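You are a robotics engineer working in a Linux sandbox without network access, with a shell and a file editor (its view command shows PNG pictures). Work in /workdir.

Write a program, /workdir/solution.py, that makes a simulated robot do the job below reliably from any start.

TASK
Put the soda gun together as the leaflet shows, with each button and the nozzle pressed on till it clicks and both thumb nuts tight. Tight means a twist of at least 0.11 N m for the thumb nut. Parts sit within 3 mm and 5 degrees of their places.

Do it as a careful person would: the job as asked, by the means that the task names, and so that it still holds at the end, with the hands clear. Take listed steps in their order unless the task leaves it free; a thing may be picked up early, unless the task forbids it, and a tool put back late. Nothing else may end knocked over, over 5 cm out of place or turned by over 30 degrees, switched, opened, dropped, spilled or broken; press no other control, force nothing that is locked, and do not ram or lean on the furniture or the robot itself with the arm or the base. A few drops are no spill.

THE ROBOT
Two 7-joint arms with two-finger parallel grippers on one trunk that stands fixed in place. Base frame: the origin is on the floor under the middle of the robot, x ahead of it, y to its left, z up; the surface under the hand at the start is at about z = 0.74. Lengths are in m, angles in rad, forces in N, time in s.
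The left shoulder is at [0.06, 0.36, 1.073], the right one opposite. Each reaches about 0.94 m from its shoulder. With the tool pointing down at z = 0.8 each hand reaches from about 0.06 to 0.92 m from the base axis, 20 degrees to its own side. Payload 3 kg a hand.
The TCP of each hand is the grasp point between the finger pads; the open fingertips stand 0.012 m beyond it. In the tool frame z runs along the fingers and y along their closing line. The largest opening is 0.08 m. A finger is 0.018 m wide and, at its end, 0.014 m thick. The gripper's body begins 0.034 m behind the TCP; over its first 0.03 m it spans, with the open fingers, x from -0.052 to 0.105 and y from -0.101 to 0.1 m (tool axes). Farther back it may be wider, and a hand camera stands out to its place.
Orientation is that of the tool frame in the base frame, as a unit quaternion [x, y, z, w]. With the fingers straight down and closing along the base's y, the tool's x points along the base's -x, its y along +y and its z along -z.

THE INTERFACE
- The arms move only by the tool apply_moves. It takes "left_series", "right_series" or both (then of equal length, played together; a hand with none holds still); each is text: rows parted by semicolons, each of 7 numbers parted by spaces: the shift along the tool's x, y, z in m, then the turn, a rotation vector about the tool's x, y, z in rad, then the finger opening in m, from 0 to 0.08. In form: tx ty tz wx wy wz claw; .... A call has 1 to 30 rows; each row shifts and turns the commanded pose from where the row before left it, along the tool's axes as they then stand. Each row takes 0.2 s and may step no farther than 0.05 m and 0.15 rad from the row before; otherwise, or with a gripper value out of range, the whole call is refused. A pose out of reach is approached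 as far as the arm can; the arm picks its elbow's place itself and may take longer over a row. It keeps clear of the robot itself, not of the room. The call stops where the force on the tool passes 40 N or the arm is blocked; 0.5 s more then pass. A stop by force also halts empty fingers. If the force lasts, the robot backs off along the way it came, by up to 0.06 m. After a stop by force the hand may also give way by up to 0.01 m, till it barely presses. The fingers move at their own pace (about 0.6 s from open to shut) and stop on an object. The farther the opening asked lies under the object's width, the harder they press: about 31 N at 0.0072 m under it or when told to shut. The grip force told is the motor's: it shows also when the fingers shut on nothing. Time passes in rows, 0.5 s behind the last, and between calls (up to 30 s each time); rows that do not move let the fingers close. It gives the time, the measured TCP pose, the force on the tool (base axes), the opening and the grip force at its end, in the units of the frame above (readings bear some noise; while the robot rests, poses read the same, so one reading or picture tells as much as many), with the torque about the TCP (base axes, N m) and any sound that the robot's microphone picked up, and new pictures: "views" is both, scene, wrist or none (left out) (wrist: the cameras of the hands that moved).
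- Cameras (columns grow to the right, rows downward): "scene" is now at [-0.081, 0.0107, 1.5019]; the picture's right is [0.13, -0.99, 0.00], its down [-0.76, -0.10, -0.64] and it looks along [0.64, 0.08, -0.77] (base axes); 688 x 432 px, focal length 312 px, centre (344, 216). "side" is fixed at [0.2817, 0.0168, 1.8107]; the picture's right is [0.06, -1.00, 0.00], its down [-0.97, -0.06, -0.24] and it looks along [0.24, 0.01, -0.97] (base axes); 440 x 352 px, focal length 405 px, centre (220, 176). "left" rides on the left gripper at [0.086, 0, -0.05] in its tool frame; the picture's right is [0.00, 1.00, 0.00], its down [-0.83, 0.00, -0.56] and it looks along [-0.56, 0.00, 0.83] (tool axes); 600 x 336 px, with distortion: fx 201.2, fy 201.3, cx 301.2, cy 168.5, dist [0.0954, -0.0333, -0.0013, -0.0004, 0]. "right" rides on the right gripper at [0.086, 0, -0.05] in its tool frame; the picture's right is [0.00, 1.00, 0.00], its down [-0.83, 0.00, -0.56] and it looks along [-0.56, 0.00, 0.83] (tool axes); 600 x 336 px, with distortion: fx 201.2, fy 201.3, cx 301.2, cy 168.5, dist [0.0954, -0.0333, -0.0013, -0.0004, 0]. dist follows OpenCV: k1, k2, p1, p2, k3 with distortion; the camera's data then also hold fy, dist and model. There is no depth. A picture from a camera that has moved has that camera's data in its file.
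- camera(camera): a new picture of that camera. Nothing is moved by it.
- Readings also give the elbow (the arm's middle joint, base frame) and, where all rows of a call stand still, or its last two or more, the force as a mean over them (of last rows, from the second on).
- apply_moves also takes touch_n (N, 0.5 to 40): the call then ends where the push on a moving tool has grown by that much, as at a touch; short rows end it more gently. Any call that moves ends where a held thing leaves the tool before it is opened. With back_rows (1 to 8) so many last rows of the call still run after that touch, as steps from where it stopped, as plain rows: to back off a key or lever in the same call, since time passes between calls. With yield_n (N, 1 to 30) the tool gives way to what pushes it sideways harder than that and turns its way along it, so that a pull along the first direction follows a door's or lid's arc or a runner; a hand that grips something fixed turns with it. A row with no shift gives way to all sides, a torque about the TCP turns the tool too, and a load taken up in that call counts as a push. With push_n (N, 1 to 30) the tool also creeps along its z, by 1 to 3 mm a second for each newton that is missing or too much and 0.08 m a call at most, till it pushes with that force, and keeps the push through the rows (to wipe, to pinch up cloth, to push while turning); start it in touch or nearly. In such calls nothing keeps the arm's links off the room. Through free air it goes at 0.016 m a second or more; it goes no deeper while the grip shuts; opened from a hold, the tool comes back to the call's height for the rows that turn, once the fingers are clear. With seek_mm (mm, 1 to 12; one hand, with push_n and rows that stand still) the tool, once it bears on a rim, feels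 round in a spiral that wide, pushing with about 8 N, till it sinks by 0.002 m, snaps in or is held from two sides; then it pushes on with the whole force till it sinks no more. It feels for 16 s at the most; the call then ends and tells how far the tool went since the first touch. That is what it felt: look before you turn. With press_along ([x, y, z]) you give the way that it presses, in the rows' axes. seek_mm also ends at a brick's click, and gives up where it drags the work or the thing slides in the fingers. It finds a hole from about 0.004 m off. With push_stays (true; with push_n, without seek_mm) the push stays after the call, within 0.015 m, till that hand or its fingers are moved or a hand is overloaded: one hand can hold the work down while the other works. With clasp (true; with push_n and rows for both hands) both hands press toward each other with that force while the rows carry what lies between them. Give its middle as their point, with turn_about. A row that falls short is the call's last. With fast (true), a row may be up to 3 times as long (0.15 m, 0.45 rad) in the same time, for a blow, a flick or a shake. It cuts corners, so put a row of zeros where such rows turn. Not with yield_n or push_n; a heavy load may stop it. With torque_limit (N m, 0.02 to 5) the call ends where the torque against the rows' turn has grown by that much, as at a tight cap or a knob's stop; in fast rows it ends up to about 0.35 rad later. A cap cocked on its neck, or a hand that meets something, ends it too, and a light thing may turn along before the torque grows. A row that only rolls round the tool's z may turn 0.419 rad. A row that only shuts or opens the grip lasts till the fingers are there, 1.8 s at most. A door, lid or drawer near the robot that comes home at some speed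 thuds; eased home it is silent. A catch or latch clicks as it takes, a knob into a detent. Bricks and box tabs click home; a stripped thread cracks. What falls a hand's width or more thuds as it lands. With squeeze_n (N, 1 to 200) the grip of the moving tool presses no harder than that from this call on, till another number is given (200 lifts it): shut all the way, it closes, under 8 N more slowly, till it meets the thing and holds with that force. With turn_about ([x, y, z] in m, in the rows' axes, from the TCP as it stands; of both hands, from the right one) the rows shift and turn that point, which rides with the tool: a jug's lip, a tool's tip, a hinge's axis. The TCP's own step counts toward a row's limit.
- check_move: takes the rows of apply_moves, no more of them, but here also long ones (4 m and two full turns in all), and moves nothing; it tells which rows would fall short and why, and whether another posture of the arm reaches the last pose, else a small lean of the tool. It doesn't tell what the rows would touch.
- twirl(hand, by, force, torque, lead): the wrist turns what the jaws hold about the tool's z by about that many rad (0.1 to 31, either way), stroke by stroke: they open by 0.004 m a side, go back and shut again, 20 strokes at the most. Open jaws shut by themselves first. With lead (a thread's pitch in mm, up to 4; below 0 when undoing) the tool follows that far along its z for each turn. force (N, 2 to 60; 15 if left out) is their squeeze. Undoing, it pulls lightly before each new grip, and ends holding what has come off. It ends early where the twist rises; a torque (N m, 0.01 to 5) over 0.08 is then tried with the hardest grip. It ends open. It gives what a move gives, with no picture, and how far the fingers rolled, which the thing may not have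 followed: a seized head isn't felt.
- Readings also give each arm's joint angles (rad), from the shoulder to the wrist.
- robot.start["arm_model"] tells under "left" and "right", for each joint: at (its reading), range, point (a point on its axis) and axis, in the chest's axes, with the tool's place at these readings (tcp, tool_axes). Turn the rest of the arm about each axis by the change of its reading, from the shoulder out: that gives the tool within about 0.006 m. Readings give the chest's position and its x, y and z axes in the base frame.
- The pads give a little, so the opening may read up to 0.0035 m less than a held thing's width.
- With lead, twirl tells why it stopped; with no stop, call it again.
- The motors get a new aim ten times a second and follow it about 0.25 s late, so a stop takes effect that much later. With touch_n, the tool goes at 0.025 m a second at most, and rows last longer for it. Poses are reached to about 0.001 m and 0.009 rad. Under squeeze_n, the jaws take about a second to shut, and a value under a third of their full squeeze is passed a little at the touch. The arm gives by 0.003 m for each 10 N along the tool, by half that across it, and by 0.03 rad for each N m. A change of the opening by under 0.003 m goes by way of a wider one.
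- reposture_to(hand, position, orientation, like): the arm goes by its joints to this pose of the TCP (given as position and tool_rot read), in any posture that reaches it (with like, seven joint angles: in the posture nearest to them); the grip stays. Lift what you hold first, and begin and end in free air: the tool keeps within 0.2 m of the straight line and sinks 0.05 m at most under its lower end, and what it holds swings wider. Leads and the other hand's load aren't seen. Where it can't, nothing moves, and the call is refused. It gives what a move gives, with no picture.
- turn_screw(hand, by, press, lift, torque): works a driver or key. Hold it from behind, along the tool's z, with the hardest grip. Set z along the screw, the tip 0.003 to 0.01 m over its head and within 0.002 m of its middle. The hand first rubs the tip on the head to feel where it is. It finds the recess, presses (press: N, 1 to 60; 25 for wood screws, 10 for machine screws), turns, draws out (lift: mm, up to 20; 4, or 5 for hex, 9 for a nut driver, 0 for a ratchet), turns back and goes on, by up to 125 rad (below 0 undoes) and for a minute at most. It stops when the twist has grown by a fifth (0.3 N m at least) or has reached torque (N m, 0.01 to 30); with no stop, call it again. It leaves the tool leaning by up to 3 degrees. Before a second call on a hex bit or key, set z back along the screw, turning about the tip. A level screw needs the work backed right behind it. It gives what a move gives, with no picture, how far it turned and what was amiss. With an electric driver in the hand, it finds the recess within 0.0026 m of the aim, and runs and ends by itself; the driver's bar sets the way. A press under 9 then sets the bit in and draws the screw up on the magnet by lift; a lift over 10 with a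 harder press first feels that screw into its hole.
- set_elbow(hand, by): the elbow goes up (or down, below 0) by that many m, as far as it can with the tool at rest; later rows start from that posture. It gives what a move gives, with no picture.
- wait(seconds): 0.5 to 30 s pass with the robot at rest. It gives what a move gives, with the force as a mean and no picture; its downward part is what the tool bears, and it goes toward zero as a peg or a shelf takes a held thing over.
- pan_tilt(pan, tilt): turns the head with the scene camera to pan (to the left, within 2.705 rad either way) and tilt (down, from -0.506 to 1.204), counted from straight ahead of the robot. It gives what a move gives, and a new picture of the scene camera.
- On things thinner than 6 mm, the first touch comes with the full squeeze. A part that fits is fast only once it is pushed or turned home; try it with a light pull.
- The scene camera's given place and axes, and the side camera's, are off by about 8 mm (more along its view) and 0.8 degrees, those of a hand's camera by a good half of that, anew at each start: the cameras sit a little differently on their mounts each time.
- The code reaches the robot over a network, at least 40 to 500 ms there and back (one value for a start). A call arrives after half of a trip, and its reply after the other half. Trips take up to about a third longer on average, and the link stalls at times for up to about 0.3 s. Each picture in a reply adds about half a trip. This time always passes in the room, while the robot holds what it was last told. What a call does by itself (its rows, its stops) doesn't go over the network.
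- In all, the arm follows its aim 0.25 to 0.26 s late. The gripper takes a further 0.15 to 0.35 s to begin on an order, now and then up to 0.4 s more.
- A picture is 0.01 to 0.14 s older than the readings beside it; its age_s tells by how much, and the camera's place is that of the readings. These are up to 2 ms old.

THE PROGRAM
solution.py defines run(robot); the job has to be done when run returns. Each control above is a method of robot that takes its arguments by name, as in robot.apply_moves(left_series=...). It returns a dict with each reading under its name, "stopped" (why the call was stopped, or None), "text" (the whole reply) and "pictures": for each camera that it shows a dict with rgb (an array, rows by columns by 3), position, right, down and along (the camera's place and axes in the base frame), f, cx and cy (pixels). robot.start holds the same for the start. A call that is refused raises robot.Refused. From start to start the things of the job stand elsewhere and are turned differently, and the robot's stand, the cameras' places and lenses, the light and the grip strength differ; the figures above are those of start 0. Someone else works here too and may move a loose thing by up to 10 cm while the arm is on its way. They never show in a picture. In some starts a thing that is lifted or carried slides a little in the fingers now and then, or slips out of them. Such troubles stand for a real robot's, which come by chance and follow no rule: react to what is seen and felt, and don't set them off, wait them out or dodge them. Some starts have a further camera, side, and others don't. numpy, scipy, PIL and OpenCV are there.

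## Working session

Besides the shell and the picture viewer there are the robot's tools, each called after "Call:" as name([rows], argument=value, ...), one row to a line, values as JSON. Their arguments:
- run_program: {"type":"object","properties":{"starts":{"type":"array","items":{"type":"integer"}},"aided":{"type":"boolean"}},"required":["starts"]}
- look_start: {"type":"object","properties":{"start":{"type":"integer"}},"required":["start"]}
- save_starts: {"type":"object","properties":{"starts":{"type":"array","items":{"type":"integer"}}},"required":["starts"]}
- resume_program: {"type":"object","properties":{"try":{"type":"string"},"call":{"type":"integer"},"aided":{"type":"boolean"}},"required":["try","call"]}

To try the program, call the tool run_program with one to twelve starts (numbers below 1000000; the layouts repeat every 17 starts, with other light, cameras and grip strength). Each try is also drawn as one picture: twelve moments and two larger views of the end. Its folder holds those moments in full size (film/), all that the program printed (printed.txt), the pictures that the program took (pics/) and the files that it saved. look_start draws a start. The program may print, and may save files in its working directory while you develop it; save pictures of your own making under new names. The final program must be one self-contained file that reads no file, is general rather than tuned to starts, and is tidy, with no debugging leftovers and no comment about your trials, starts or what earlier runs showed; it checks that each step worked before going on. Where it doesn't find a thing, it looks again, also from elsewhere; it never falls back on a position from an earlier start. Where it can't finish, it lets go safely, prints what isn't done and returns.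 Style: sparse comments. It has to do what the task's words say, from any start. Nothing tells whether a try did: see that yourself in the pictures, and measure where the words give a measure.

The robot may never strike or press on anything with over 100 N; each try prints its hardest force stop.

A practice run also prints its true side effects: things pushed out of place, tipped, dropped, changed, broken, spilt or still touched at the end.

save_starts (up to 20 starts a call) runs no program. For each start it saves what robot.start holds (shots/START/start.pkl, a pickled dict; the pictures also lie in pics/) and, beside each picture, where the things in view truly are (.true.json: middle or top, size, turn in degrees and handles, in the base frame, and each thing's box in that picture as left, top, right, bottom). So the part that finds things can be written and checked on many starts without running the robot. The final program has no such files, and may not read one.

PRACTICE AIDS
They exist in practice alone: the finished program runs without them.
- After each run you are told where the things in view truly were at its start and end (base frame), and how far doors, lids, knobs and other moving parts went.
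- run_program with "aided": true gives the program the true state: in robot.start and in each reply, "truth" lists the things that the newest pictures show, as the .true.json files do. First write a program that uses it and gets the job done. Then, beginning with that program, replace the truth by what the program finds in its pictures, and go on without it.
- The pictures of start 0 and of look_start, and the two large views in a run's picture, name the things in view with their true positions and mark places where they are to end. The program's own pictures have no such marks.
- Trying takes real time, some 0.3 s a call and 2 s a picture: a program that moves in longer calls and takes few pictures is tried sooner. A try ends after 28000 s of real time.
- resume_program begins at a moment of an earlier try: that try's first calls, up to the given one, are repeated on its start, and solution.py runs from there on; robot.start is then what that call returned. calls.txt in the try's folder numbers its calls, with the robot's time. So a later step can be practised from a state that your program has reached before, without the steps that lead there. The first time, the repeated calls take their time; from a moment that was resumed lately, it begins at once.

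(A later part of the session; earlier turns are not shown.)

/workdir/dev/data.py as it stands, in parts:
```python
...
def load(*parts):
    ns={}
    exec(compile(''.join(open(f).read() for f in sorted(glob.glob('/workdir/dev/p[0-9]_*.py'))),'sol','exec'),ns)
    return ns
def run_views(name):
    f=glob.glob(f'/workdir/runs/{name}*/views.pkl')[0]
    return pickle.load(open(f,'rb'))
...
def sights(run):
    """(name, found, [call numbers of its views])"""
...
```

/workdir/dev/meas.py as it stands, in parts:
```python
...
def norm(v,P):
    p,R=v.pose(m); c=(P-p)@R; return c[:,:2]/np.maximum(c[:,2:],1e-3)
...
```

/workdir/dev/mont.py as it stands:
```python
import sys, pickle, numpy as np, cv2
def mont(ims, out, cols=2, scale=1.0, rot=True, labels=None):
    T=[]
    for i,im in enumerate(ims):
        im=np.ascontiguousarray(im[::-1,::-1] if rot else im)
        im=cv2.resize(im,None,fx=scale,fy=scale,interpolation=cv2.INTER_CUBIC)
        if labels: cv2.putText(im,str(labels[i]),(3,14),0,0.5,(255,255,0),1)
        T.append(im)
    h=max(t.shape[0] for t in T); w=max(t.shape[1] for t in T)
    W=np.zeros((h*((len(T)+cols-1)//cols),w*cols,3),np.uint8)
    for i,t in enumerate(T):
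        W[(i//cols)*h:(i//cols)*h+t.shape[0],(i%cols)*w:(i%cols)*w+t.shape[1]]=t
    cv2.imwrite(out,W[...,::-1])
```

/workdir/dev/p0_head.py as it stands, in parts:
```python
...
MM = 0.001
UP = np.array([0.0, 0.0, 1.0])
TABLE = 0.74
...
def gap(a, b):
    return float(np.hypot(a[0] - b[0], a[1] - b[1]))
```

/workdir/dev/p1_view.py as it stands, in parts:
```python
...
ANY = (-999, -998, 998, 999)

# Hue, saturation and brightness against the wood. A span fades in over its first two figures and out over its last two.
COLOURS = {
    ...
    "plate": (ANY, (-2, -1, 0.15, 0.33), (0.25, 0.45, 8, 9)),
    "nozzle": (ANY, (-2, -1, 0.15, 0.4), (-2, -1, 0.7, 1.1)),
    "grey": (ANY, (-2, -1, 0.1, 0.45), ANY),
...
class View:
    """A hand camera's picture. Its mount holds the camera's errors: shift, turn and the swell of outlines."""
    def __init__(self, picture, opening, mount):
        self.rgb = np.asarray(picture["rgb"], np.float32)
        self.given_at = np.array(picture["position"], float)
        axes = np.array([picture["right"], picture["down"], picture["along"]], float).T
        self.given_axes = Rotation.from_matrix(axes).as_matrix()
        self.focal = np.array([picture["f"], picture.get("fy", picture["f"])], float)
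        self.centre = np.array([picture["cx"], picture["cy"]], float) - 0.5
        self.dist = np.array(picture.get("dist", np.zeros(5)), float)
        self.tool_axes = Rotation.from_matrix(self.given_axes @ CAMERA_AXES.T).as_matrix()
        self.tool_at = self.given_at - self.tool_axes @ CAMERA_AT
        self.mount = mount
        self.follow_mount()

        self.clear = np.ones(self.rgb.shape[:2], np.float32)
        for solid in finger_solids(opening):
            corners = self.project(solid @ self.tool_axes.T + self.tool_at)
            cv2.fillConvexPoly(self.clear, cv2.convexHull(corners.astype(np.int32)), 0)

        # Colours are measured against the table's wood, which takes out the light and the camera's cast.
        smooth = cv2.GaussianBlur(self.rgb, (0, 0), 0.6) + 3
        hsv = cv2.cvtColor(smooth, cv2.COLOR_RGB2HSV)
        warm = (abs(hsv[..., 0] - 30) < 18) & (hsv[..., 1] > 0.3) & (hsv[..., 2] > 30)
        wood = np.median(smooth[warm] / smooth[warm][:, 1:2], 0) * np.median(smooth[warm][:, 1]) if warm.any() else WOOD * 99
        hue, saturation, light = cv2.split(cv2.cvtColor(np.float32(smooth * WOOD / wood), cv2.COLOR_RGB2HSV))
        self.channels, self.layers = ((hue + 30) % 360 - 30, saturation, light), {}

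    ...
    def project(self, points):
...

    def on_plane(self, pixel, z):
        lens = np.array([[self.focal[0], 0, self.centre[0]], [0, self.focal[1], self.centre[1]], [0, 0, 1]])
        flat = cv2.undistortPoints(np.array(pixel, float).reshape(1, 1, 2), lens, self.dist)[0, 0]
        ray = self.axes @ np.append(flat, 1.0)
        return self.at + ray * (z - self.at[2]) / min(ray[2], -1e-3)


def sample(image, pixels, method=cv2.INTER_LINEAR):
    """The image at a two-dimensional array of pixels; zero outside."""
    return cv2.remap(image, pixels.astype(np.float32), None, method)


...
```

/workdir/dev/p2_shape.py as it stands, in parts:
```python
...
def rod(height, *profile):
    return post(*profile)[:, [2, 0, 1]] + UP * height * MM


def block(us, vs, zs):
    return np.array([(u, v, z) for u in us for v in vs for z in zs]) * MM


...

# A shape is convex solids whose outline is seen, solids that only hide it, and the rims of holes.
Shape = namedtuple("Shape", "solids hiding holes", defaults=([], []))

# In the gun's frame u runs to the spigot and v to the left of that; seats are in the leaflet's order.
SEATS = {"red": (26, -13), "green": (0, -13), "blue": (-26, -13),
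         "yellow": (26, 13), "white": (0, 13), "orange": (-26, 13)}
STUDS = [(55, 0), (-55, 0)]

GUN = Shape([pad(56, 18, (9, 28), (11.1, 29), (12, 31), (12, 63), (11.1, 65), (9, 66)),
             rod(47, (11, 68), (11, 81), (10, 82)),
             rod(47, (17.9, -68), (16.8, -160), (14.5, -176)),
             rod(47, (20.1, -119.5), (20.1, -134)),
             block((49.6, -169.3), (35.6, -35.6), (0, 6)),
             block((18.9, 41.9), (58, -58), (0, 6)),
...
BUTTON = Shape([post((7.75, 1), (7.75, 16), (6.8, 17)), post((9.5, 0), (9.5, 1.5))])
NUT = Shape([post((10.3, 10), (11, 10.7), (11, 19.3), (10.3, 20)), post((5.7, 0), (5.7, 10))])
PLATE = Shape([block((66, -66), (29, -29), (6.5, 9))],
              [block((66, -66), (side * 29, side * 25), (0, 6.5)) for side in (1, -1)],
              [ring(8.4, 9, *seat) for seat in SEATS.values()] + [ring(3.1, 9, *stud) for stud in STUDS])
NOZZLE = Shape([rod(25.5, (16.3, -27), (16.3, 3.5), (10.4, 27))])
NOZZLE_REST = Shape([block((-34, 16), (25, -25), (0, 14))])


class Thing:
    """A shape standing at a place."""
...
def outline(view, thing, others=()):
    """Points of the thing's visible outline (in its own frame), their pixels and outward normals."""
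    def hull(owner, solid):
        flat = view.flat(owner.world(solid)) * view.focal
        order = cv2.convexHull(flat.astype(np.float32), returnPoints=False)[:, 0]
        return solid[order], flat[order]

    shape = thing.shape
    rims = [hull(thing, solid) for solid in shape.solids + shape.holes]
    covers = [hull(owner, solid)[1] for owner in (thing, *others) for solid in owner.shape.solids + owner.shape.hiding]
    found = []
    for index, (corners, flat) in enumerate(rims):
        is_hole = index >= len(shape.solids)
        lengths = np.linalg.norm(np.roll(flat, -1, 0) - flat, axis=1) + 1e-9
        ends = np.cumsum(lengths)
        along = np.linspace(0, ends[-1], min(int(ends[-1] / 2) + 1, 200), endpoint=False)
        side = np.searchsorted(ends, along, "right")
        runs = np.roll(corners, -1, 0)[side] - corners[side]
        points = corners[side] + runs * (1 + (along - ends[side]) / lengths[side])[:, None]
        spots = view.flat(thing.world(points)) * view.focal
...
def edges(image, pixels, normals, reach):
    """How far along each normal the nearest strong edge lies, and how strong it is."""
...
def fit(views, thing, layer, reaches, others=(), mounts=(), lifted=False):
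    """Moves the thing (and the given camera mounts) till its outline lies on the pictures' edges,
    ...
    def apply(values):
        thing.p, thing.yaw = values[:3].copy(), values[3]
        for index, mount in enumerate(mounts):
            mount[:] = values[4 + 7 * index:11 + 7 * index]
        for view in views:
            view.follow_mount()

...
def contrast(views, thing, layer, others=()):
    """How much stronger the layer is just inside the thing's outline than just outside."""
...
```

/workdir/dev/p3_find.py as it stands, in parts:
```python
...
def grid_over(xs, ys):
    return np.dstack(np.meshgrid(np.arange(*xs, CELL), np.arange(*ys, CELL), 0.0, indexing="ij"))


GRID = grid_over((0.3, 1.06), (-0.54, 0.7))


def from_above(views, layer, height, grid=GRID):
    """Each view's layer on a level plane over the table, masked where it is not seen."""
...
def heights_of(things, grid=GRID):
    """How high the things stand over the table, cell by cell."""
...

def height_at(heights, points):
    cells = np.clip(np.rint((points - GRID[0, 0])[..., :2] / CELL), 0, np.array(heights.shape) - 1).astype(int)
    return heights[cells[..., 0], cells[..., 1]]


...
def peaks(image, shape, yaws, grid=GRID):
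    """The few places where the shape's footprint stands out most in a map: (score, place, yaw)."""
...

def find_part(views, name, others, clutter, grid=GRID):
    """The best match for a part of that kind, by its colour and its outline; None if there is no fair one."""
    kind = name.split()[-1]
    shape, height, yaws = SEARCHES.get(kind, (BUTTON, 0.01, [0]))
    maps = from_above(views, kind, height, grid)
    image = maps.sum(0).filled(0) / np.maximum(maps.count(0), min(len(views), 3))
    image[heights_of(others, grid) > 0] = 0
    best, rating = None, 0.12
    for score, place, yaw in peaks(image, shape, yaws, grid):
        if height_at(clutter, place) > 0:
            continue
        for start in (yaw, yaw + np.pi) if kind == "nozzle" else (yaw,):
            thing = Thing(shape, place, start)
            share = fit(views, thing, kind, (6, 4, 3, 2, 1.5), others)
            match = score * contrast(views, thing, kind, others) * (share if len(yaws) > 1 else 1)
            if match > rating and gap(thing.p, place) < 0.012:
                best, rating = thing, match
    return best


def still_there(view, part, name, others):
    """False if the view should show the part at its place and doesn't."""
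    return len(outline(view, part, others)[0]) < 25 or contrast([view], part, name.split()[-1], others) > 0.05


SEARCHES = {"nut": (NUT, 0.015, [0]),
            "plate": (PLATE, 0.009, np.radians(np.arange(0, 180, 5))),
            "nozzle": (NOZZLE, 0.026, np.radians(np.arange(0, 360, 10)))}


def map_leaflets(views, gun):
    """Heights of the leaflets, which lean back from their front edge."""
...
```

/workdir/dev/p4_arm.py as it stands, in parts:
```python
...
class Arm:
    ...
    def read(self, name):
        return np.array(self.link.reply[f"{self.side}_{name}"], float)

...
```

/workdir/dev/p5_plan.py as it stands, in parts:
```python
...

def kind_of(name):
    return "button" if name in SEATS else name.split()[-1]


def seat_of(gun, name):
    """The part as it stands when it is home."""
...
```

Call:
resume_program(try="016_start17", call=67)

```text
start 17: the program ran to its end; ended at 175 s after 5 calls; force stops 0; side effects: none; picture: runs/017_start17/film.png
truly, at the start (base frame, m): button plate middle [0.462, -0.129, 0.744], turned 44.0 degrees; red button middle [0.605, 0.223, 0.748], turned -165.0 degrees; green button middle [0.584, 0.318, 0.748], turned -169.0 degrees; blue button middle [0.399, 0.192, 0.748], turned -44.0 degrees; yellow button middle [0.61, 0.161, 0.748], turned 143.0 degrees; white button middle [0.568, -0.019, 0.748], turned -17.0 degrees; orange button middle [0.761, 0.128, 0.748], turned 58.0 degrees; thumb nut middle [0.504, 0.139, 0.75], turned 176.0 degrees; thumb nut middle [0.598, -0.077, 0.75], turned 75.0 degrees; nozzle middle [0.682, 0.234, 0.765], turned -167.0 degrees; nozzle rest middle [0.686, 0.226, 0.747], turned -69.0 degrees; yellow dasher middle [0.573, 0.493, 0.776],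 turned 90.0 degrees; dust cap middle [0.658, 0.505, 0.75], turned 90.0 degrees; red dasher middle [0.573, 0.551, 0.776], turned 90.0 degrees; leaflet middle [0.932, -0.13, 0.873], turned -86.0 degrees; dust cap middle [0.718, 0.505, 0.75], turned 90.0 degrees
truly, at the end (base frame, m): button plate middle [0.462, -0.129, 0.744], turned 44.0 degrees; red button middle [0.393, -0.139, 0.748], turned 154.0 degrees; green button middle [0.584, 0.318, 0.748], turned -169.0 degrees; blue button middle [0.399, 0.192, 0.748], turned -44.0 degrees; yellow button middle [0.61, 0.161, 0.748], turned 143.0 degrees; white button middle [0.568, -0.019, 0.748], turned -17.0 degrees; orange button middle [0.761, 0.128, 0.748], turned 58.0 degrees; thumb nut middle [0.504, 0.139, 0.75], turned 176.0 degrees; thumb nut middle [0.598, -0.077, 0.75], turned 75.0 degrees; nozzle middle [0.682, 0.234, 0.765], turned -167.0 degrees; nozzle rest middle [0.686, 0.226, 0.747], turned -69.0 degrees; leaflet middle [0.932, -0.13, 0.873], turned -86.0 degrees; yellow dasher middle [0.573, 0.493, 0.776], turned 90.0 degrees; red dasher middle [0.573, 0.551, 0.776], turned 90.0 degrees
start 155.3 [ 0.285 -0.168  0.879] [ 1.14 -0.39 -0.58  3.04 -0.47  0.48 -1.16] [ 0.077 -0.432  1.392] stopped in row 21 (right hand): the arm was blocked (forearm on something outside); the commanded pose is now the measured one
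straight 156.2 [ 0.284 -0.167  0.878] [ 1.16 -0.39 -0.61  3.03 -0.5   0.48 -1.14] [ 0.082 -0.434  1.391] None
moved 158.2 [ 0.501 -0.1    0.88 ] [ 1.31  0.29 -0.75  2.35  0.37  0.61 -1.9 ] [ 0.15  -0.229  1.357] None
turn 163.5 [ 0.501 -0.1    0.88 ] [ 0.63  0.21 -0.09  2.36  0.03  0.57  1.48] [ 0.184 -0.278  1.367] None

turn 170.2 [ 0.5  -0.1   0.88] [ 0.5   0.21  0.03  2.36 -0.    0.58 -2.99] [ 0.188 -0.289  1.367] None

turn 175.0 [ 0.5  -0.1   0.88] [ 0.58  0.21 -0.04  2.36  0.02  0.58 -0.01] [ 0.184 -0.283  1.363] None
time: 175.0
left_position: [0.4008, 0.3904, 1.1496]
left_tool_rot: [0.002, 1.0, 0.0, -0.001]
left_force: [-0.7, 0.5, -0.3]
left_moment: [0.0, -0.03, 0.01]
left_gripper_width: 0.0316
left_gripper_force: 0.1
left_joint angles: [-0.101, -0.693, 0.01, 2.506, 0.005, 1.33, -0.098]
left_elbow: [-0.0785, 0.
```

```bash
cd /workdir && cat > dev/t20.py <<'E'
from data import *
S=load(); globals().update(S)
cases=[]
for run in ['016_start%d'%s for s in (17,20,22,27,29,31)]+['015_start%d'%s for s in (17,18,20,25)]:
    D=run_views(run)
    for name,found,ns in sights(run):
        es=[[v for v in D['views'] if v['n']==n][0] for n in ns]
        if not es or name=='plate': continue
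        tn=name+' button' if name in SEATS else ('thumb nut' if 'nut' in name else name)
        vs=[View(e['pic'],e['width'],D['mounts'][e['side']]) for e in es]
        mid=(vs[0].tool_at+vs[1].tool_at)/2
        ts=[[t for t in e['truth'] if t['name']==tn] for e in es]
        if not all(ts[:2]): continue
        # nearest to both standard viewpoints at distance .119
        t=[min(x,key=lambda t:abs(gap(t['centre'],vs[0].tool_at)-.119)+abs(gap(t['centre'],vs[1].tool_at)-.119)) for x in ts if x]
        mv=max(gap(a['centre'],t[0]['centre']) for a in t)
        cases.append(dict(run=run,name=name,es=[{k:e[k] for k in ('pic','width')}|{'mount':D['mounts'][e['side']]} for e in es],t=t[1],moved=mv,gun=D['gun']))
        print(run,name,t[1]['centre'],t[1]['tilt'],round(mv,3),len(es))
pickle.dump(cases,open('/workdir/dev/stances.pkl','wb'))
ims=[];lab=[]
for c in cases:
    if c['run'].startswith('016') :
        row=[]
        for e in c['es'][:4]:
            v=View(e['pic'],e['width'],e['mount']); x,y=v.project(np.array(c['t']['centre']))
            row.append(cv2.resize(cv2.getRectSubPix(np.uint8(v.rgb),(36,36),(float(x),float(y))),None,fx=3,fy=3,interpolation=cv2.INTER_CUBIC))
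        ims.append(np.hstack(row)); lab.append(c['t']['tilt'])
mont(ims,'/workdir/v/a.png',cols=3,rot=False,labels=lab)
E
cd dev && python3 t20.py | awk '{print}' | head -100
```

```text
016_start17 white [0.539, 0.06, 0.748] 95 0.0 4
016_start17 orange [0.546, -0.108, 0.748] 95 0.0 4
016_start17 front nut [0.534, -0.013, 0.751] 90 0.0 4
016_start17 rear nut [0.468, -0.006, 0.751] 90 0.0 4
016_start20 yellow [0.389, -0.039, 0.748] 180 0.0 4
016_start20 white [0.508, -0.194, 0.748] 180 0.0 4
016_start20 orange [0.424, -0.125, 0.748] 0 0.0 4
016_start20 front nut [0.505, 0.057, 0.75] 180 0.0 4
016_start20 rear nut [0.454, -0.01, 0.75] 64 0.0 4
016_start22 red [0.51, -0.097, 0.748] 95 0.0 4
016_start22 green [0.487, -0.093, 0.748] 180 0.0 4
016_start22 blue [0.49, -0.066, 0.748] 180 0.0 4
016_start22 yellow [0.561, -0.341, 0.748] 95 0.0 4
016_start22 white [0.472, -0.057, 0.757] 95 0.0 4
016_start22 orange [0.55, 0.254, 0.748] 95 0.0 4
016_start22 front nut [0.573, -0.021, 0.75] 180 0.0 4
016_start22 rear nut [0.509, 0.002, 0.75] 62 0.0 4
016_start27 red [0.4, -0.125, 0.748] 95 0.0 4
016_start27 green [0.454, -0.066, 0.748] 95 0.0 4
016_start27 blue [0.442, -0.183, 0.748] 0 0.0 4
016_start27 yellow [0.508, -0.195, 0.748] 95 0.0 4
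016_start27 white [0.441, -0.049, 0.748] 0 0.0 4
016_start27 orange [0.476, 0.081, 0.748] 95 0.0 4
016_start27 front nut [0.518, 0.005, 0.75] 62 0.0 4
016_start27 rear nut [0.556, 0.056, 0.75] 62 0.0 4
016_start29 blue [0.439, -0.007, 0.748] 0 0.0 4
016_start29 yellow [0.415, -0.047, 0.748] 95 0.0 4
016_start29 white [0.533, -0.06, 0.748] 95 0.0 4
016_start29 orange [0.532, -0.119, 0.748] 95 0.0 4
016_start29 front nut [0.519, 0.012, 0.75] 64 0.0 4
016_start29 rear nut [0.454, 0.075, 0.75] 180 0.0 4
016_start29 nozzle [0.522, 0.111, 0.767] 0 0.0 4
016_start31 red [0.651, -0.145, 0.754] 95 0.0 4
016_start31 green [0.508, -0.087, 0.748] 180 0.0 4
016_start31 blue [0.421, 0.03, 0.748] 95 0.0 4
016_start31 yellow [0.578, -0.134, 0.748] 95 0.0 4
016_start31 white [0.602, 0.132, 0.748] 180 0.0 4
016_start31 orange [0.456, -0.196, 0.748] 0 0.0 4
016_start31 front nut [0.586, 0.008, 0.75] 62 0.0 4
016_start31 rear nut [0.516, -0.008, 0.75] 62 0.0 4
015_start18 red [0.812, 0.089, 0.748] 0 0.0 2
015_start18 green [0.773, -0.012, 0.748] 0 0.0 2
015_start18 green [0.598, 0.034, 0.748] 0 0.0 2
015_start18 green [0.614, -0.053, 0.748] 0 0.0 2
015_start18 green [0.614, -0.053, 0.748] 0 0.0 2
015_start18 blue [0.743, 0.054, 0.748] 0 0.0 2
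015_start18 yellow [0.642, -0.214, 0.748] 0 0.0 2
015_start18 white [0.627, 0.223, 0.748] 0 0.0 2
015_start18 orange [0.834, 0.174, 0.748] 0 0.0 2
015_start18 orange [0.595, 0.034, 0.748] 0 0.0 2
015_start18 front nut [0.699, -0.001, 0.75] 0 0.0 2
015_start18 rear nut [0.629, -0.16, 0.75] 0 0.0 2
015_start18 rear nut [0.629, -0.16, 0.75] 0 0.0 2
015_start18 nozzle [0.715, 0.156, 0.765] 90 0.0 2
015_start20 red [0.848, 0.22, 0.748] 0 0.0 2
015_start20 green [0.576, 0.141, 0.748] 0 0.0 2
015_start20 blue [0.692, 0.071, 0.748] 0 0.0 2
015_start20 yellow [0.669, 0.286, 0.748] 0 0.0 2
015_start20 white [0.853, 0.344, 0.748] 0 0.0 2
015_start20 white [0.851, 0.343, 0.748] 0 0.0 2
015_start20 orange [0.733, 0.154, 0.748] 0 0.0 2
015_start20 orange [0.733, 0.154, 0.748] 0 0.0 2
015_start20 front nut [0.683, 0.154, 0.75] 0 0.0 2
015_start20 rear nut [0.614, -0.304, 0.75] 0 0.0 2
015_start20 nozzle [0.761, 0.242, 0.765] 90 0.0 2
015_start20 nozzle [0.599, 0.0, 0.755] 90 0.0 2
015_start25 red [0.678, 0.044, 0.748] 0 0.0 2
015_start25 green [0.459, 0.004, 0.748] 0 0.0 2
015_start25 blue [0.418, 0.092, 0.748] 0 0.0 2
015_start25 yellow [0.411, 0.006, 0.748] 0 0.0 2
015_start25 white [0.551, -0.006, 0.748] 0 0.0 2
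015_start25 orange [0.532, 0.202, 0.748] 0 0.0 2
015_start25 front nut [0.646, 0.003, 0.75] 0 0.0 2
015_start25 front nut [0.578, 0.0, 0.75] 0 0.0 2
015_start25 front nut [0.543, -0.023, 0.75] 180 0.0 2
015_start25 front nut [0.559, -0.039, 0.75] 180 0.0 2
015_start25 front nut [0.559, -0.039, 0.75] 180 0.0 2
015_start25 front nut [0.559, -0.039, 0.75] 180 0.0 2
015_start25 front nut [0.559, -0.039, 0.75] 180 0.0 2
015_start25 front nut [0.559, -0.039, 0.75] 180 0.0 2
015_start25 front nut [0.559, -0.039, 0.75] 180 0.0 2
015_start25 front nut [0.559, -0.039, 0.75] 180 0.0 2
015_start25 front nut [0.575, -0.06, 0.75] 180 0.0 2
015_start25 front nut [0.575, -0.06, 0.75] 180 0.0 2
015_start25 front nut [0.575, -0.06, 0.75] 180 0.0 2
015_start25 front nut [0.575, -0.06, 0.75] 180 0.0 2
015_start25 front nut [0.575, -0.06, 0.75] 180 0.0 2
015_start25 front nut [0.575, -0.06, 0.75] 180 0.0 2
015_start25 front nut [0.575, -0.06, 0.75] 180 0.0 2
```

View /workdir/v/a.png

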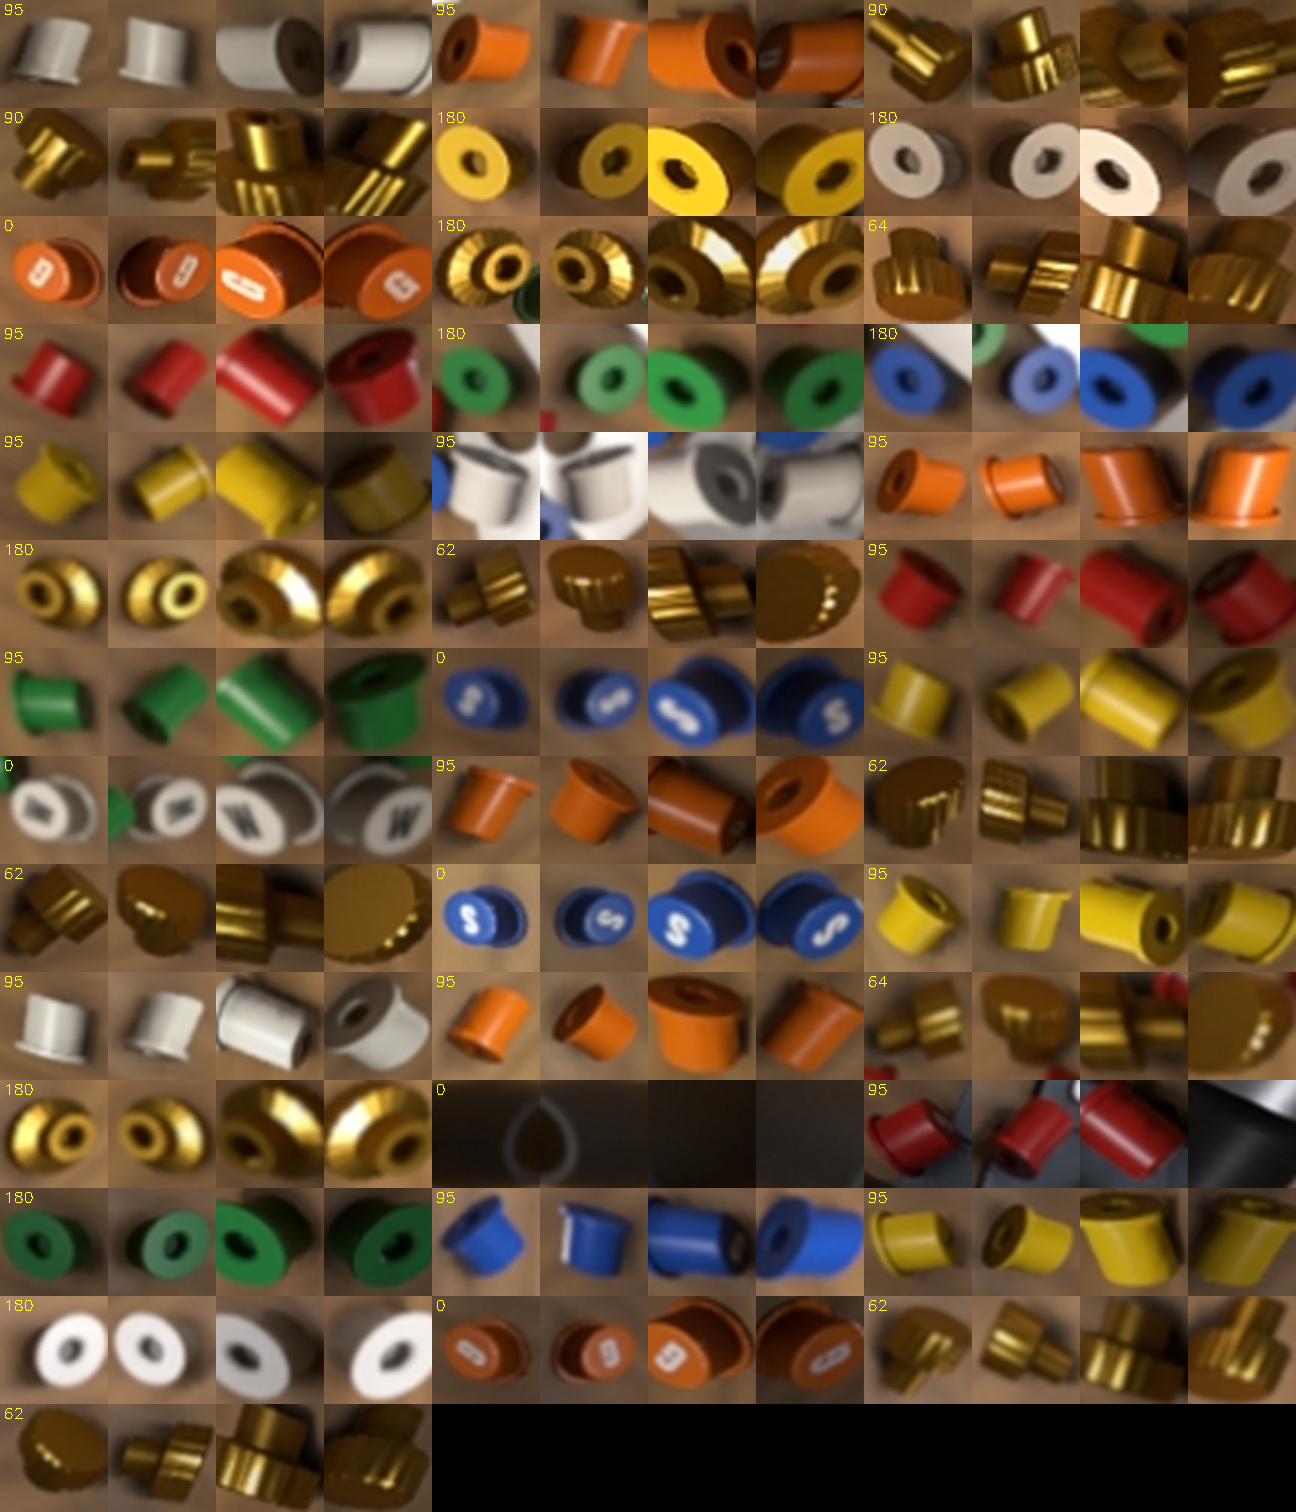

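```bash
cd /workdir && cat > dev/t21.py <<'E'
from data import *
import time
S=load(); globals().update(S)
cases=pickle.load(open('/workdir/dev/stances.pkl','rb'))
def tipped(shape, grip, tilt):
    solids=[Rotation.from_rotvec([0,np.radians(tilt),0]).apply(s-UP*grip) for s in shape.solids]
    lift=-np.vstack(solids)[:,2].min()
    return Shape([s+UP*lift for s in solids])
ST={'button':{t:tipped(BUTTON,0.009,t) for t in (0,96,180)},'nut':{t:tipped(NUT,0.013,t) for t in (0,62,90,180)}}
def score(views,th,others=()):
    a=[]
    for v in views:
        _,px,n=outline(v,th,others)
        if len(px)>5:
            off,st=edges(v.rgb,px,n,1.5)
            a.append(np.exp(-2*(off-v.mount[6])**2)*st/(st+10))
    return np.concatenate(a).mean() if a else 0
rng=np.random.default_rng(0)
NV=int(sys.argv[1]); bad=0; seen=set()
for c in cases:
    if c['name']=='nozzle': continue
    key=(c['run'],tuple(c['t']['centre']))
    if key in seen: continue
    seen.add(key)
    if NV>2 and len(c['es'])<4: continue
    vs=[View(e['pic'],e['width'],e['mount']) for e in c['es'][:NV]]
    kind=kind_of(c['name']); layer=c['name'].split()[-1]
    t0=time.time()
    x,y,z=c['t']['centre']
    base=find_part(vs[:2],c['name'],[],np.zeros(GRID.shape[:2]),grid_over((x-.03,x+.03),(y-.03,y+.03)))
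    if base is None: print(c['run'],c['name'],c['t']['tilt'],'NOT FOUND'); continue
    res={}
    for tilt,shape in ST[kind].items():
        best=(0,None)
        for yaw in ([0] if tilt in(0,180) else np.radians(np.arange(0,360,30))):
            th=Thing(shape,base.p+UP*(round(z-.749,3) if z>.753 else 0),yaw)
            fit(vs,th,layer,(4,2.5,2,1.5))
            s=score(vs,th)
            if s>best[0]: best=(s,th)
        res[tilt]=best
    o=sorted(res,key=lambda k:-res[k][0])
    ok=abs(o[0]-c['t']['tilt'])<5; bad+=not ok
    print(c['run'],c['name'],c['t']['tilt'],'OK ' if ok else 'BAD',{k:round(float(res[k][0]),2) for k in o},'err %.1f'%(gap(res[o[0]][1].p,c['t']['centre'])*1e3),'%.1fs'%(time.time()-t0))
print(bad)
E
cd dev && python3 t21.py 2
```

```text
016_start17 white 95 OK  {96: 0.66, 180: 0.28, 0: 0.28} err 1.2 0.5s
016_start17 orange 95 OK  {96: 0.67, 0: 0.34, 180: 0.3} err 0.4 0.5s
016_start17 front nut 90 OK  {90: 0.67, 180: 0.41, 62: 0.41, 0: 0.22} err 2.8 0.9s
016_start17 rear nut 90 OK  {90: 0.72, 62: 0.37, 180: 0.32, 0: 0.29} err 3.8 0.9s
016_start20 yellow 180 OK  {180: 0.77, 96: 0.3, 0: 0.25} err 0.9 0.5s
016_start20 white 180 OK  {180: 0.8, 96: 0.34, 0: 0.28} err 1.1 0.5s
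016_start20 orange 0 OK  {0: 0.66, 96: 0.37, 180: 0.13} err 1.2 0.5s
016_start20 front nut 180 OK  {180: 0.57, 62: 0.38, 90: 0.34, 0: 0.26} err 0.1 0.9s
016_start20 rear nut 64 OK  {62: 0.65, 90: 0.35, 180: 0.25, 0: 0.23} err 3.7 0.9s
016_start22 red 95 OK  {96: 0.53, 0: 0.27, 180: 0.26} err 1.8 0.5s
016_start22 green 180 OK  {180: 0.59, 96: 0.33, 0: 0.24} err 1.3 0.5s
016_start22 blue 180 OK  {180: 0.58, 96: 0.32, 0: 0.28} err 1.8 0.5s
016_start22 yellow 95 OK  {96: 0.57, 0: 0.26, 180: 0.2} err 1.1 0.5s
016_start22 white 95 OK  {96: 0.27, 0: 0.23, 180: 0.18} err 13.2 0.6s
016_start22 orange 95 OK  {96: 0.65, 0: 0.31, 180: 0.2} err 1.4 0.5s
016_start22 front nut 180 OK  {180: 0.57, 62: 0.32, 90: 0.3, 0: 0.1} err 1.3 0.9s
016_start22 rear nut 62 OK  {62: 0.68, 90: 0.34, 180: 0.29, 0: 0.15} err 3.1 0.9s
016_start27 red 95 OK  {96: 0.5, 0: 0.26, 180: 0.24} err 0.5 0.5s
016_start27 green 95 OK  {96: 0.56, 180: 0.23, 0: 0.23} err 1.9 0.5s
016_start27 blue 0 OK  {0: 0.55, 96: 0.36, 180: 0.03} err 0.8 0.5s
016_start27 yellow 95 OK  {96: 0.42, 180: 0.22, 0: 0.21} err 1.3 0.5s
016_start27 white 0 OK  {0: 0.53, 96: 0.36, 180: 0.03} err 0.3 0.5s
016_start27 orange 95 OK  {96: 0.62, 180: 0.22, 0: 0.21} err 1.0 0.5s
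016_start27 front nut 62 OK  {62: 0.59, 180: 0.35, 90: 0.33, 0: 0.22} err 2.9 0.9s
016_start27 rear nut 62 OK  {62: 0.63, 90: 0.27, 180: 0.2, 0: 0.15} err 2.8 0.9s
016_start29 blue 0 OK  {0: 0.79, 180: 0.42, 96: 0.41} err 0.3 0.5s
016_start29 yellow 95 OK  {96: 0.56, 0: 0.38, 180: 0.18} err 1.0 0.5s
016_start29 white 95 OK  {96: 0.65, 180: 0.3, 0: 0.23} err 0.9 0.5s
016_start29 orange 95 OK  {96: 0.67, 180: 0.39, 0: 0.32} err 1.3 0.5s
016_start29 front nut 64 NOT FOUND
016_start29 rear nut 180 OK  {180: 0.6, 90: 0.31, 62: 0.31, 0: 0.23} err 0.9 0.9s
016_start31 red 95 OK  {96: 0.45, 0: 0.25, 180: 0.22} err 0.6 0.4s
016_start31 green 180 OK  {180: 0.63, 0: 0.33, 96: 0.32} err 0.8 0.5s
016_start31 blue 95 OK  {96: 0.6, 180: 0.33, 0: 0.32} err 0.4 0.4s
016_start31 yellow 95 OK  {96: 0.63, 0: 0.31, 180: 0.18} err 1.2 0.5s
016_start31 white 180 OK  {180: 0.67, 96: 0.32, 0: 0.23} err 1.2 0.4s
016_start31 orange 0 OK  {0: 0.51, 96: 0.37, 180: 0.18} err 0.6 0.4s
016_start31 front nut 62 OK  {62: 0.57, 90: 0.32, 180: 0.29, 0: 0.2} err 1.6 0.8s
016_start31 rear nut 62 OK  {62: 0.65, 90: 0.35, 180: 0.29, 0: 0.27} err 3.4 0.8s
015_start18 red 0 OK  {0: 0.61, 96: 0.34, 180: 0.29} err 0.8 0.4s
015_start18 green 0 OK  {0: 0.73, 96: 0.41, 180: 0.14} err 0.8 0.4s
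015_start18 green 0 OK  {0: 0.64, 96: 0.28, 180: 0.09} err 1.0 0.4s
015_start18 green 0 OK  {0: 0.49, 96: 0.45, 180: 0.28} err 1.2 0.4s
015_start18 blue 0 OK  {0: 0.8, 96: 0.34, 180: 0.07} err 1.1 0.5s
015_start18 yellow 0 OK  {0: 0.52, 96: 0.35, 180: 0.1} err 0.7 0.4s
015_start18 white 0 OK  {0: 0.7, 96: 0.42, 180: 0.23} err 0.5 0.4s
015_start18 orange 0 OK  {0: 0.52, 96: 0.36, 180: 0.16} err 0.7 0.5s
015_start18 orange 0 OK  {0: 0.5, 96: 0.37, 180: 0.13} err 0.5 0.5s
015_start18 front nut 0 OK  {0: 0.53, 90: 0.34, 62: 0.32, 180: 0.32} err 0.6 0.9s
015_start18 rear nut 0 OK  {0: 0.37, 62: 0.37, 90: 0.31, 180: 0.27} err 0.1 0.9s
015_start20 red 0 OK  {0: 0.78, 96: 0.34, 180: 0.32} err 1.1 0.5s
015_start20 green 0 OK  {0: 0.76, 96: 0.37, 180: 0.13} err 0.3 0.5s
015_start20 blue 0 OK  {0: 0.86, 96: 0.4, 180: 0.36} err 0.5 0.5s
015_start20 yellow 0 OK  {0: 0.53, 96: 0.39, 180: 0.21} err 0.8 0.5s
015_start20 white 0 OK  {0: 0.66, 96: 0.41, 180: 0.33} err 0.4 0.5s
015_start20 white 0 OK  {0: 0.55, 96: 0.37, 180: 0.34} err 0.6 0.5s
015_start20 orange 0 OK  {0: 0.53, 96: 0.36, 180: 0.16} err 0.3 0.5s
015_start20 front nut 0 OK  {0: 0.57, 180: 0.48, 90: 0.44, 62: 0.42} err 1.1 0.9s
015_start20 rear nut 0 OK  {0: 0.59, 180: 0.43, 62: 0.43, 90: 0.39} err 0.9 0.9s
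015_start25 red 0 OK  {0: 0.69, 180: 0.35, 96: 0.32} err 1.1 0.5s
015_start25 green 0 OK  {0: 0.69, 96: 0.35, 180: 0.17} err 0.7 0.5s
015_start25 blue 0 OK  {0: 0.81, 96: 0.39, 180: 0.14} err 1.1 0.5s
015_start25 yellow 0 OK  {0: 0.42, 96: 0.39, 180: 0.1} err 0.7 0.5s
015_start25 white 0 OK  {0: 0.64, 96: 0.4, 180: 0.19} err 1.1 0.5s
015_start25 orange 0 OK  {0: 0.5, 96: 0.4, 180: 0.2} err 0.9 0.5s
015_start25 front nut 0 OK  {0: 0.52, 62: 0.46, 90: 0.39, 180: 0.33} err 1.9 0.9s
015_start25 front nut 0 OK  {0: 0.5, 62: 0.4, 90: 0.33, 180: 0.31} err 1.3 0.9s
015_start25 front nut 180 OK  {180: 0.67, 62: 0.37, 90: 0.36, 0: 0.25} err 0.7 0.9s
015_start25 front nut 180 OK  {180: 0.71, 62: 0.37, 90: 0.32, 0: 0.23} err 1.0 0.9s
015_start25 front nut 180 OK  {180: 0.74, 62: 0.36, 90: 0.36, 0: 0.26} err 1.0 0.9s
0
```

```bash
cd /workdir && mkdir -p dev/old && cp dev/p*.py dev/old/ && python3 - <<'E'
import re
def sub(path, old, new):
    s=open(path).read(); assert s.count(old)==1,(path,old[:40],s.count(old)); open(path,'w').write(s.replace(old,new))
# view: drop on_plane, add chroma channel
s=open('dev/p1_view.py').read()
a=s.index('    def on_plane'); b=s.index('\ndef sample')
s=s[:a].rstrip('\n')+'\n\n'+s[b:]
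open('dev/p1_view.py','w').write(s)
sub('dev/p1_view.py','''    "nozzle": (ANY, (-2, -1, 0.15, 0.4), (-2, -1, 0.7, 1.1)),''','''    "nozzle": (ANY, ANY, (-2, -1, 0.7, 1.1), (-2, -1, 0.1, 0.3)),''')
sub('dev/p1_view.py','''((hue + 30) % 360 - 30, saturation, light), {}''','''((hue + 30) % 360 - 30, saturation, light, saturation * light), {}''')
sub('dev/p1_view.py','''# Hue, saturation and brightness against the wood. A span fades in over its first two figures and out over its last two.''','''# Hue, saturation, brightness against the wood, and chroma.
# A span fades in over its first two figures and out over its last two.''')

sub('dev/p2_shape.py','''# A shape is convex solids whose outline is seen, solids that only hide it, and the rims of holes.
Shape = namedtuple("Shape", "solids hiding holes", defaults=([], []))
''','''# A shape is convex solids whose outline is seen, solids that only hide it, and the rims of holes.
# One that has fallen over also has its tilt, and the height of the place to grip.
Shape = namedtuple("Shape", "solids hiding holes tilt grip", defaults=([], [], 0.0, 0.0))


def tipped(shape, grip, degrees):
    """The shape with its top tilted toward u, resting on the table with the place to grip over its origin."""
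    turn = Rotation.from_euler("y", degrees, degrees=True)
    solids = [turn.apply(solid - UP * grip * MM) for solid in shape.solids]
    lift = -np.vstack(solids)[:, 2].min()
    return Shape([solid + UP * lift for solid in solids], tilt=np.radians(abs(degrees)), grip=lift)

''')
sub('dev/p2_shape.py','''NOZZLE = Shape([rod(25.5, (16.3, -27), (16.3, 3.5), (10.4, 27))])
NOZZLE_REST = Shape([block((-34, 16), (25, -25), (0, 14))])
''','''NOZZLE = Shape([rod(15.5, (16.3, -27), (16.3, 3.5), (10.4, 27))])
NOZZLE_REST = Shape([block((-34, 16), (25, -25), (-10, 4))])

# The ways in which a part can lie, the right way first.
STANCES = {"button": [BUTTON, tipped(BUTTON, 12, 96), tipped(BUTTON, 12, 180)],
           "nut": [NUT, tipped(NUT, 15, 62), tipped(NUT, 15, 90), tipped(NUT, 15, 180)],
           "plate": [PLATE],
           "nozzle": [NOZZLE, tipped(NOZZLE, 15.5, 90), tipped(NOZZLE, 15.5, -90)]}


def kind_of(name):
    return "button" if name in SEATS else name.split()[-1]


def is_round(shape):
    """Whether the shape is the same from all sides."""
    return all(np.linalg.norm(solid[:, :2].mean(0)) < 1e-4 and np.ptp(solid[:, 0]) < 0.04 for solid in shape.solids) \\
        and abs(np.vstack(shape.solids)[:, 0].std() - np.vstack(shape.solids)[:, 1].std()) < 1e-5
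''')
sub('dev/p2_shape.py','''    covers = [hull(owner, solid)[1] for owner in (thing, *others) for solid in owner.shape.solids + owner.shape.hiding]
''','''    covers = [hull(owner, solid)[1] for owner in (thing, *others) for solid in owner.shape.solids + owner.shape.hiding
              if owner is thing or owner.p[2] + solid[:, 2].max() > thing.p[2] + 0.003]
''')
s=open('dev/p2_shape.py').read()
s+='''

def agreement(views, thing, others=()):
    """How closely the pictures' edges follow the thing's outline, from 0 to 1."""
    marks = [[0.0]]
    for view in views:
        _, pixels, normals = outline(view, thing, others)
        if len(pixels) > 5:
            off, strength = edges(view.rgb, pixels, normals, 1.5)
            marks.append(np.exp(-2 * (off - view.mount[6]) ** 2) * strength / (strength + 10))
    return np.concatenate(marks).mean()
'''
open('dev/p2_shape.py','w').write(s)
sub('dev/p5_plan.py','''def kind_of(name):
    return "button" if name in SEATS else name.split()[-1]


''','')
s=open('dev/p3_find.py').read()
a=s.index('def find_part'); b=s.index('def still_there')
s=s[:a]+'''def best_stance(views, name, place, yaw, others, fallen):
    """The part fitted at about that place: the right way up or, if it may have fallen, in any stance."""
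    kind, colour = kind_of(name), name.split()[-1]
    best, rating = None, -1.0
    for shape in STANCES[kind][:None if fallen else 1]:
        turns = [0] if is_round(shape) or kind == "plate" else range(0, 360, 30 if shape.tilt else 180)
        for turn in turns:
            thing = Thing(shape, place, yaw + np.radians(turn))
            fit(views, thing, colour, (4, 2.5, 2, 1.5) if shape.tilt else (6, 4, 3, 2, 1.5), others,
                lifted=fallen or kind == "nozzle")
            mark = agreement(views, thing, others) + 0.08 * (shape.tilt == 0)
            if mark > rating and gap(thing.p, place) < 0.014 and abs(thing.p[2] - place[2]) < 0.02:
                best, rating = thing, mark
    return best, rating


def find_part(views, name, others, clutter, grid=GRID, fallen=False, level=0.0):
    """The best match for a part at that level, by its colour and its outline; None if there is no fair one."""
    colour = name.split()[-1]
    height, yaws = SEARCHES[kind_of(name)]
    maps = from_above(views, colour, level + height, grid)
    image = maps.sum(0).filled(0) / np.maximum(maps.count(0), min(len(views), 3))
    floor = heights_of(others, grid)
    image[floor > level + (0.01 if fallen and (level or colour not in ("white", "plate", "nozzle")) else 0)] = 0
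    best, rating = None, 0.04
    for score, place, yaw in peaks(image, STANCES[kind_of(name)][0], yaws, grid):
        if height_at(clutter, place) < 0.02 and 0.6 * score > rating:
            place[2] += np.clip(height_at(floor, place, grid), level, level + 0.01)
            thing, mark = best_stance(views, name, place, yaw, others, fallen)
            match = score * mark * contrast(views, thing, colour, others) if thing else 0
            if DEBUG: print('      ', name, place.round(3), round(score, 2), round(mark, 2), round(match, 3))
            if match > rating:
                best, rating = thing, match
    return best


DEBUG = False


'''+s[b:]
s=s.replace('''SEARCHES = {"nut": (NUT, 0.015, [0]),
            "plate": (PLATE, 0.009, np.radians(np.arange(0, 180, 5))),
            "nozzle": (NOZZLE, 0.026, np.radians(np.arange(0, 360, 10)))}


''','')
s=s.replace('''GRID = grid_over((0.3, 1.06), (-0.54, 0.7))
''','''GRID = grid_over((0.26, 1.06), (-0.54, 0.7))
# The height at which a part is looked for, and the yaws to try.
SEARCHES = {"button": (0.01, [0]), "nut": (0.015, [0]),
            "plate": (0.009, np.radians(np.arange(0, 180, 5))), "nozzle": (0.024, np.radians(np.arange(0, 360, 10)))}
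''')
s=s.replace('''def height_at(heights, points):
    cells = np.clip(np.rint((points - GRID[0, 0])''','''def height_at(heights, points, grid=GRID):
    cells = np.clip(np.rint((points - grid[0, 0])''')
open('dev/p3_find.py','w').write(s)
E
cat > dev/t22.py <<'E'
from data import *
import time
S=load(); S['DEBUG']=len(sys.argv)>1; globals().update(S)
print({k:[is_round(s) for s in v] for k,v in STANCES.items()})
cases=pickle.load(open('/workdir/dev/stances.pkl','rb'))
seen=set(); bad=0
for c in cases:
    key=(c['run'],tuple(c['t']['centre']))
    if key in seen: continue
    seen.add(key)
    vs=[View(e['pic'],e['width'],e['mount']) for e in c['es'][:2]]
    x,y,z=c['t']['centre']; t0=time.time()
    gun=Thing(GUN,*c['gun']); sp=.1 if c['name']=='nozzle' else .03
    th=find_part(vs,c['name'],[gun],np.zeros(GRID.shape[:2]),grid_over((x-sp,x+sp),(y-sp,y+sp)),True)
    if th is None: print(c['run'],c['name'],c['t']['tilt'],'NOT FOUND'); continue
    tt=abs(c['t']['tilt']-90) if c['name']=='nozzle' else c['t']['tilt']
    ok=abs(np.degrees(th.shape.tilt)-tt)<5; bad+=not ok
    print(c['run'][2:].replace('_start','/'),c['name'],tt,'' if ok else 'BAD %d'%np.degrees(th.shape.tilt),'e%.1f z%.1f'%(gap(th.p,c['t']['centre'])*1e3,(th.p[2]-TABLE)*1e3),end=' | ')
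print(bad)
E
cd dev && python3 t22.py
```

```text
{'button': [np.True_, False, np.True_], 'nut': [np.True_, False, False, np.True_], 'plate': [False], 'nozzle': [False, np.True_, np.True_]}
6/17 white 95  e3.8 z0.5 | 6/17 orange 95  e2.8 z-0.2 | 6/17 front nut 90  e4.7 z-0.1 | 6/17 rear nut 90  e5.8 z-0.2 | 6/20 yellow 180  e0.9 z0.1 | 6/20 white 180  e1.1 z-0.1 | 6/20 orange 0  e1.2 z-0.2 | 6/20 front nut 180 BAD 0 e0.3 z-8.7 | 6/20 rear nut 64 BAD 90 e1.9 z0.1 | 6/22 red 95  e4.7 z-0.7 | 6/22 green 180  e1.2 z0.7 | 6/22 blue 180  e1.7 z0.9 | 6/22 yellow 95  e2.7 z0.2 | 6/22 white 95  e17.0 z-1.3 | 6/22 orange 95  e4.4 z0.0 | 6/22 front nut 180 BAD 62 e1.3 z-6.9 | 6/22 rear nut 62  e4.8 z0.2 | 6/27 red 95  e2.8 z-0.1 | 6/27 green 95  e4.7 z-0.7 | 6/27 blue 0  e0.8 z1.0 | 6/27 yellow 95  e4.0 z1.2 | 6/27 white 0  e0.5 z1.1 | 6/27 orange 95  e2.7 z0.0 | 6/27 front nut 62  e4.7 z0.4 | 6/27 rear nut 62  e4.6 z0.1 | 6/29 blue 0  e0.2 z0.6 | 6/29 yellow 95  e3.8 z0.2 | 6/29 white 95  e3.2 z0.3 | 6/29 orange 95  e4.3 z0.1 | 6/29 front nut 64  e4.7 z-0.7 | 6/29 rear nut 180 BAD 62 e1.8 z-3.2 | 6/29 nozzle 90  e0.9 z0.0 | 6/31 red 95  e3.5 z6.0 | 6/31 green 180  e0.7 z0.2 | 6/31 blue 95  e3.4 z-0.9 | 6/31 yellow 95  e4.2 z0.2 | 6/31 white 180  e1.1 z0.5 | 6/31 orange 0  e0.5 z-0.5 | 6/31 front nut 62  e1.7 z-2.1 | 6/31 rear nut 62  e5.1 z-0.4 | 5/18 red 0  e0.9 z-0.9 | 5/18 green 0  e0.9 z0.1 | 5/18 green 0  e1.0 z-0.1 | 5/18 green 0  e1.2 z0.9 | 5/18 blue 0  e1.1 z0.3 | 5/18 yellow 0  e1.1 z0.8 | 5/18 white 0  e0.6 z0.6 | 5/18 orange 0  e0.9 z-1.0 | 5/18 orange 0  e0.5 z-0.3 | 5/18 front nut 0  e0.7 z0.8 | 5/18 rear nut 0  e0.3 z-0.3 | 5/18 nozzle 0  e0.7 z9.6 | 5/20 red 0  e1.1 z0.3 | 5/20 green 0  e0.2 z0.3 | 5/20 blue 0  e0.6 z0.2 | 5/20 yellow 0  e0.7 z1.0 | 5/20 white 0  e0.6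 z1.0 | 5/20 white 0  e0.2 z1.5 | 5/20 orange 0  e0.3 z-0.7 | 5/20 front nut 0  e1.1 z0.4 | 5/20 rear nut 0  e0.9 z-0.3 | 5/20 nozzle 0  e0.6 z9.9 | 5/20 nozzle 0  e0.7 z-0.3 | 5/25 red 0  e1.2 z-0.6 | 5/25 green 0  e0.7 z-0.2 | 5/25 blue 0  e1.1 z-0.0 | 5/25 yellow 0  e1.0 z1.5 | 5/25 white 0  e1.0 z1.0 | 5/25 orange 0  e0.9 z-0.5 | 5/25 front nut 0  e1.9 z0.1 | 5/25 front nut 0  e1.6 z-1.0 | 5/25 front nut 180 BAD 0 e0.5 z-8.7 | 5/25 front nut 180 BAD 0 e1.0 z-9.3 | 5/25 front nut 180 BAD 0 e1.1 z-9.4 | 7
```

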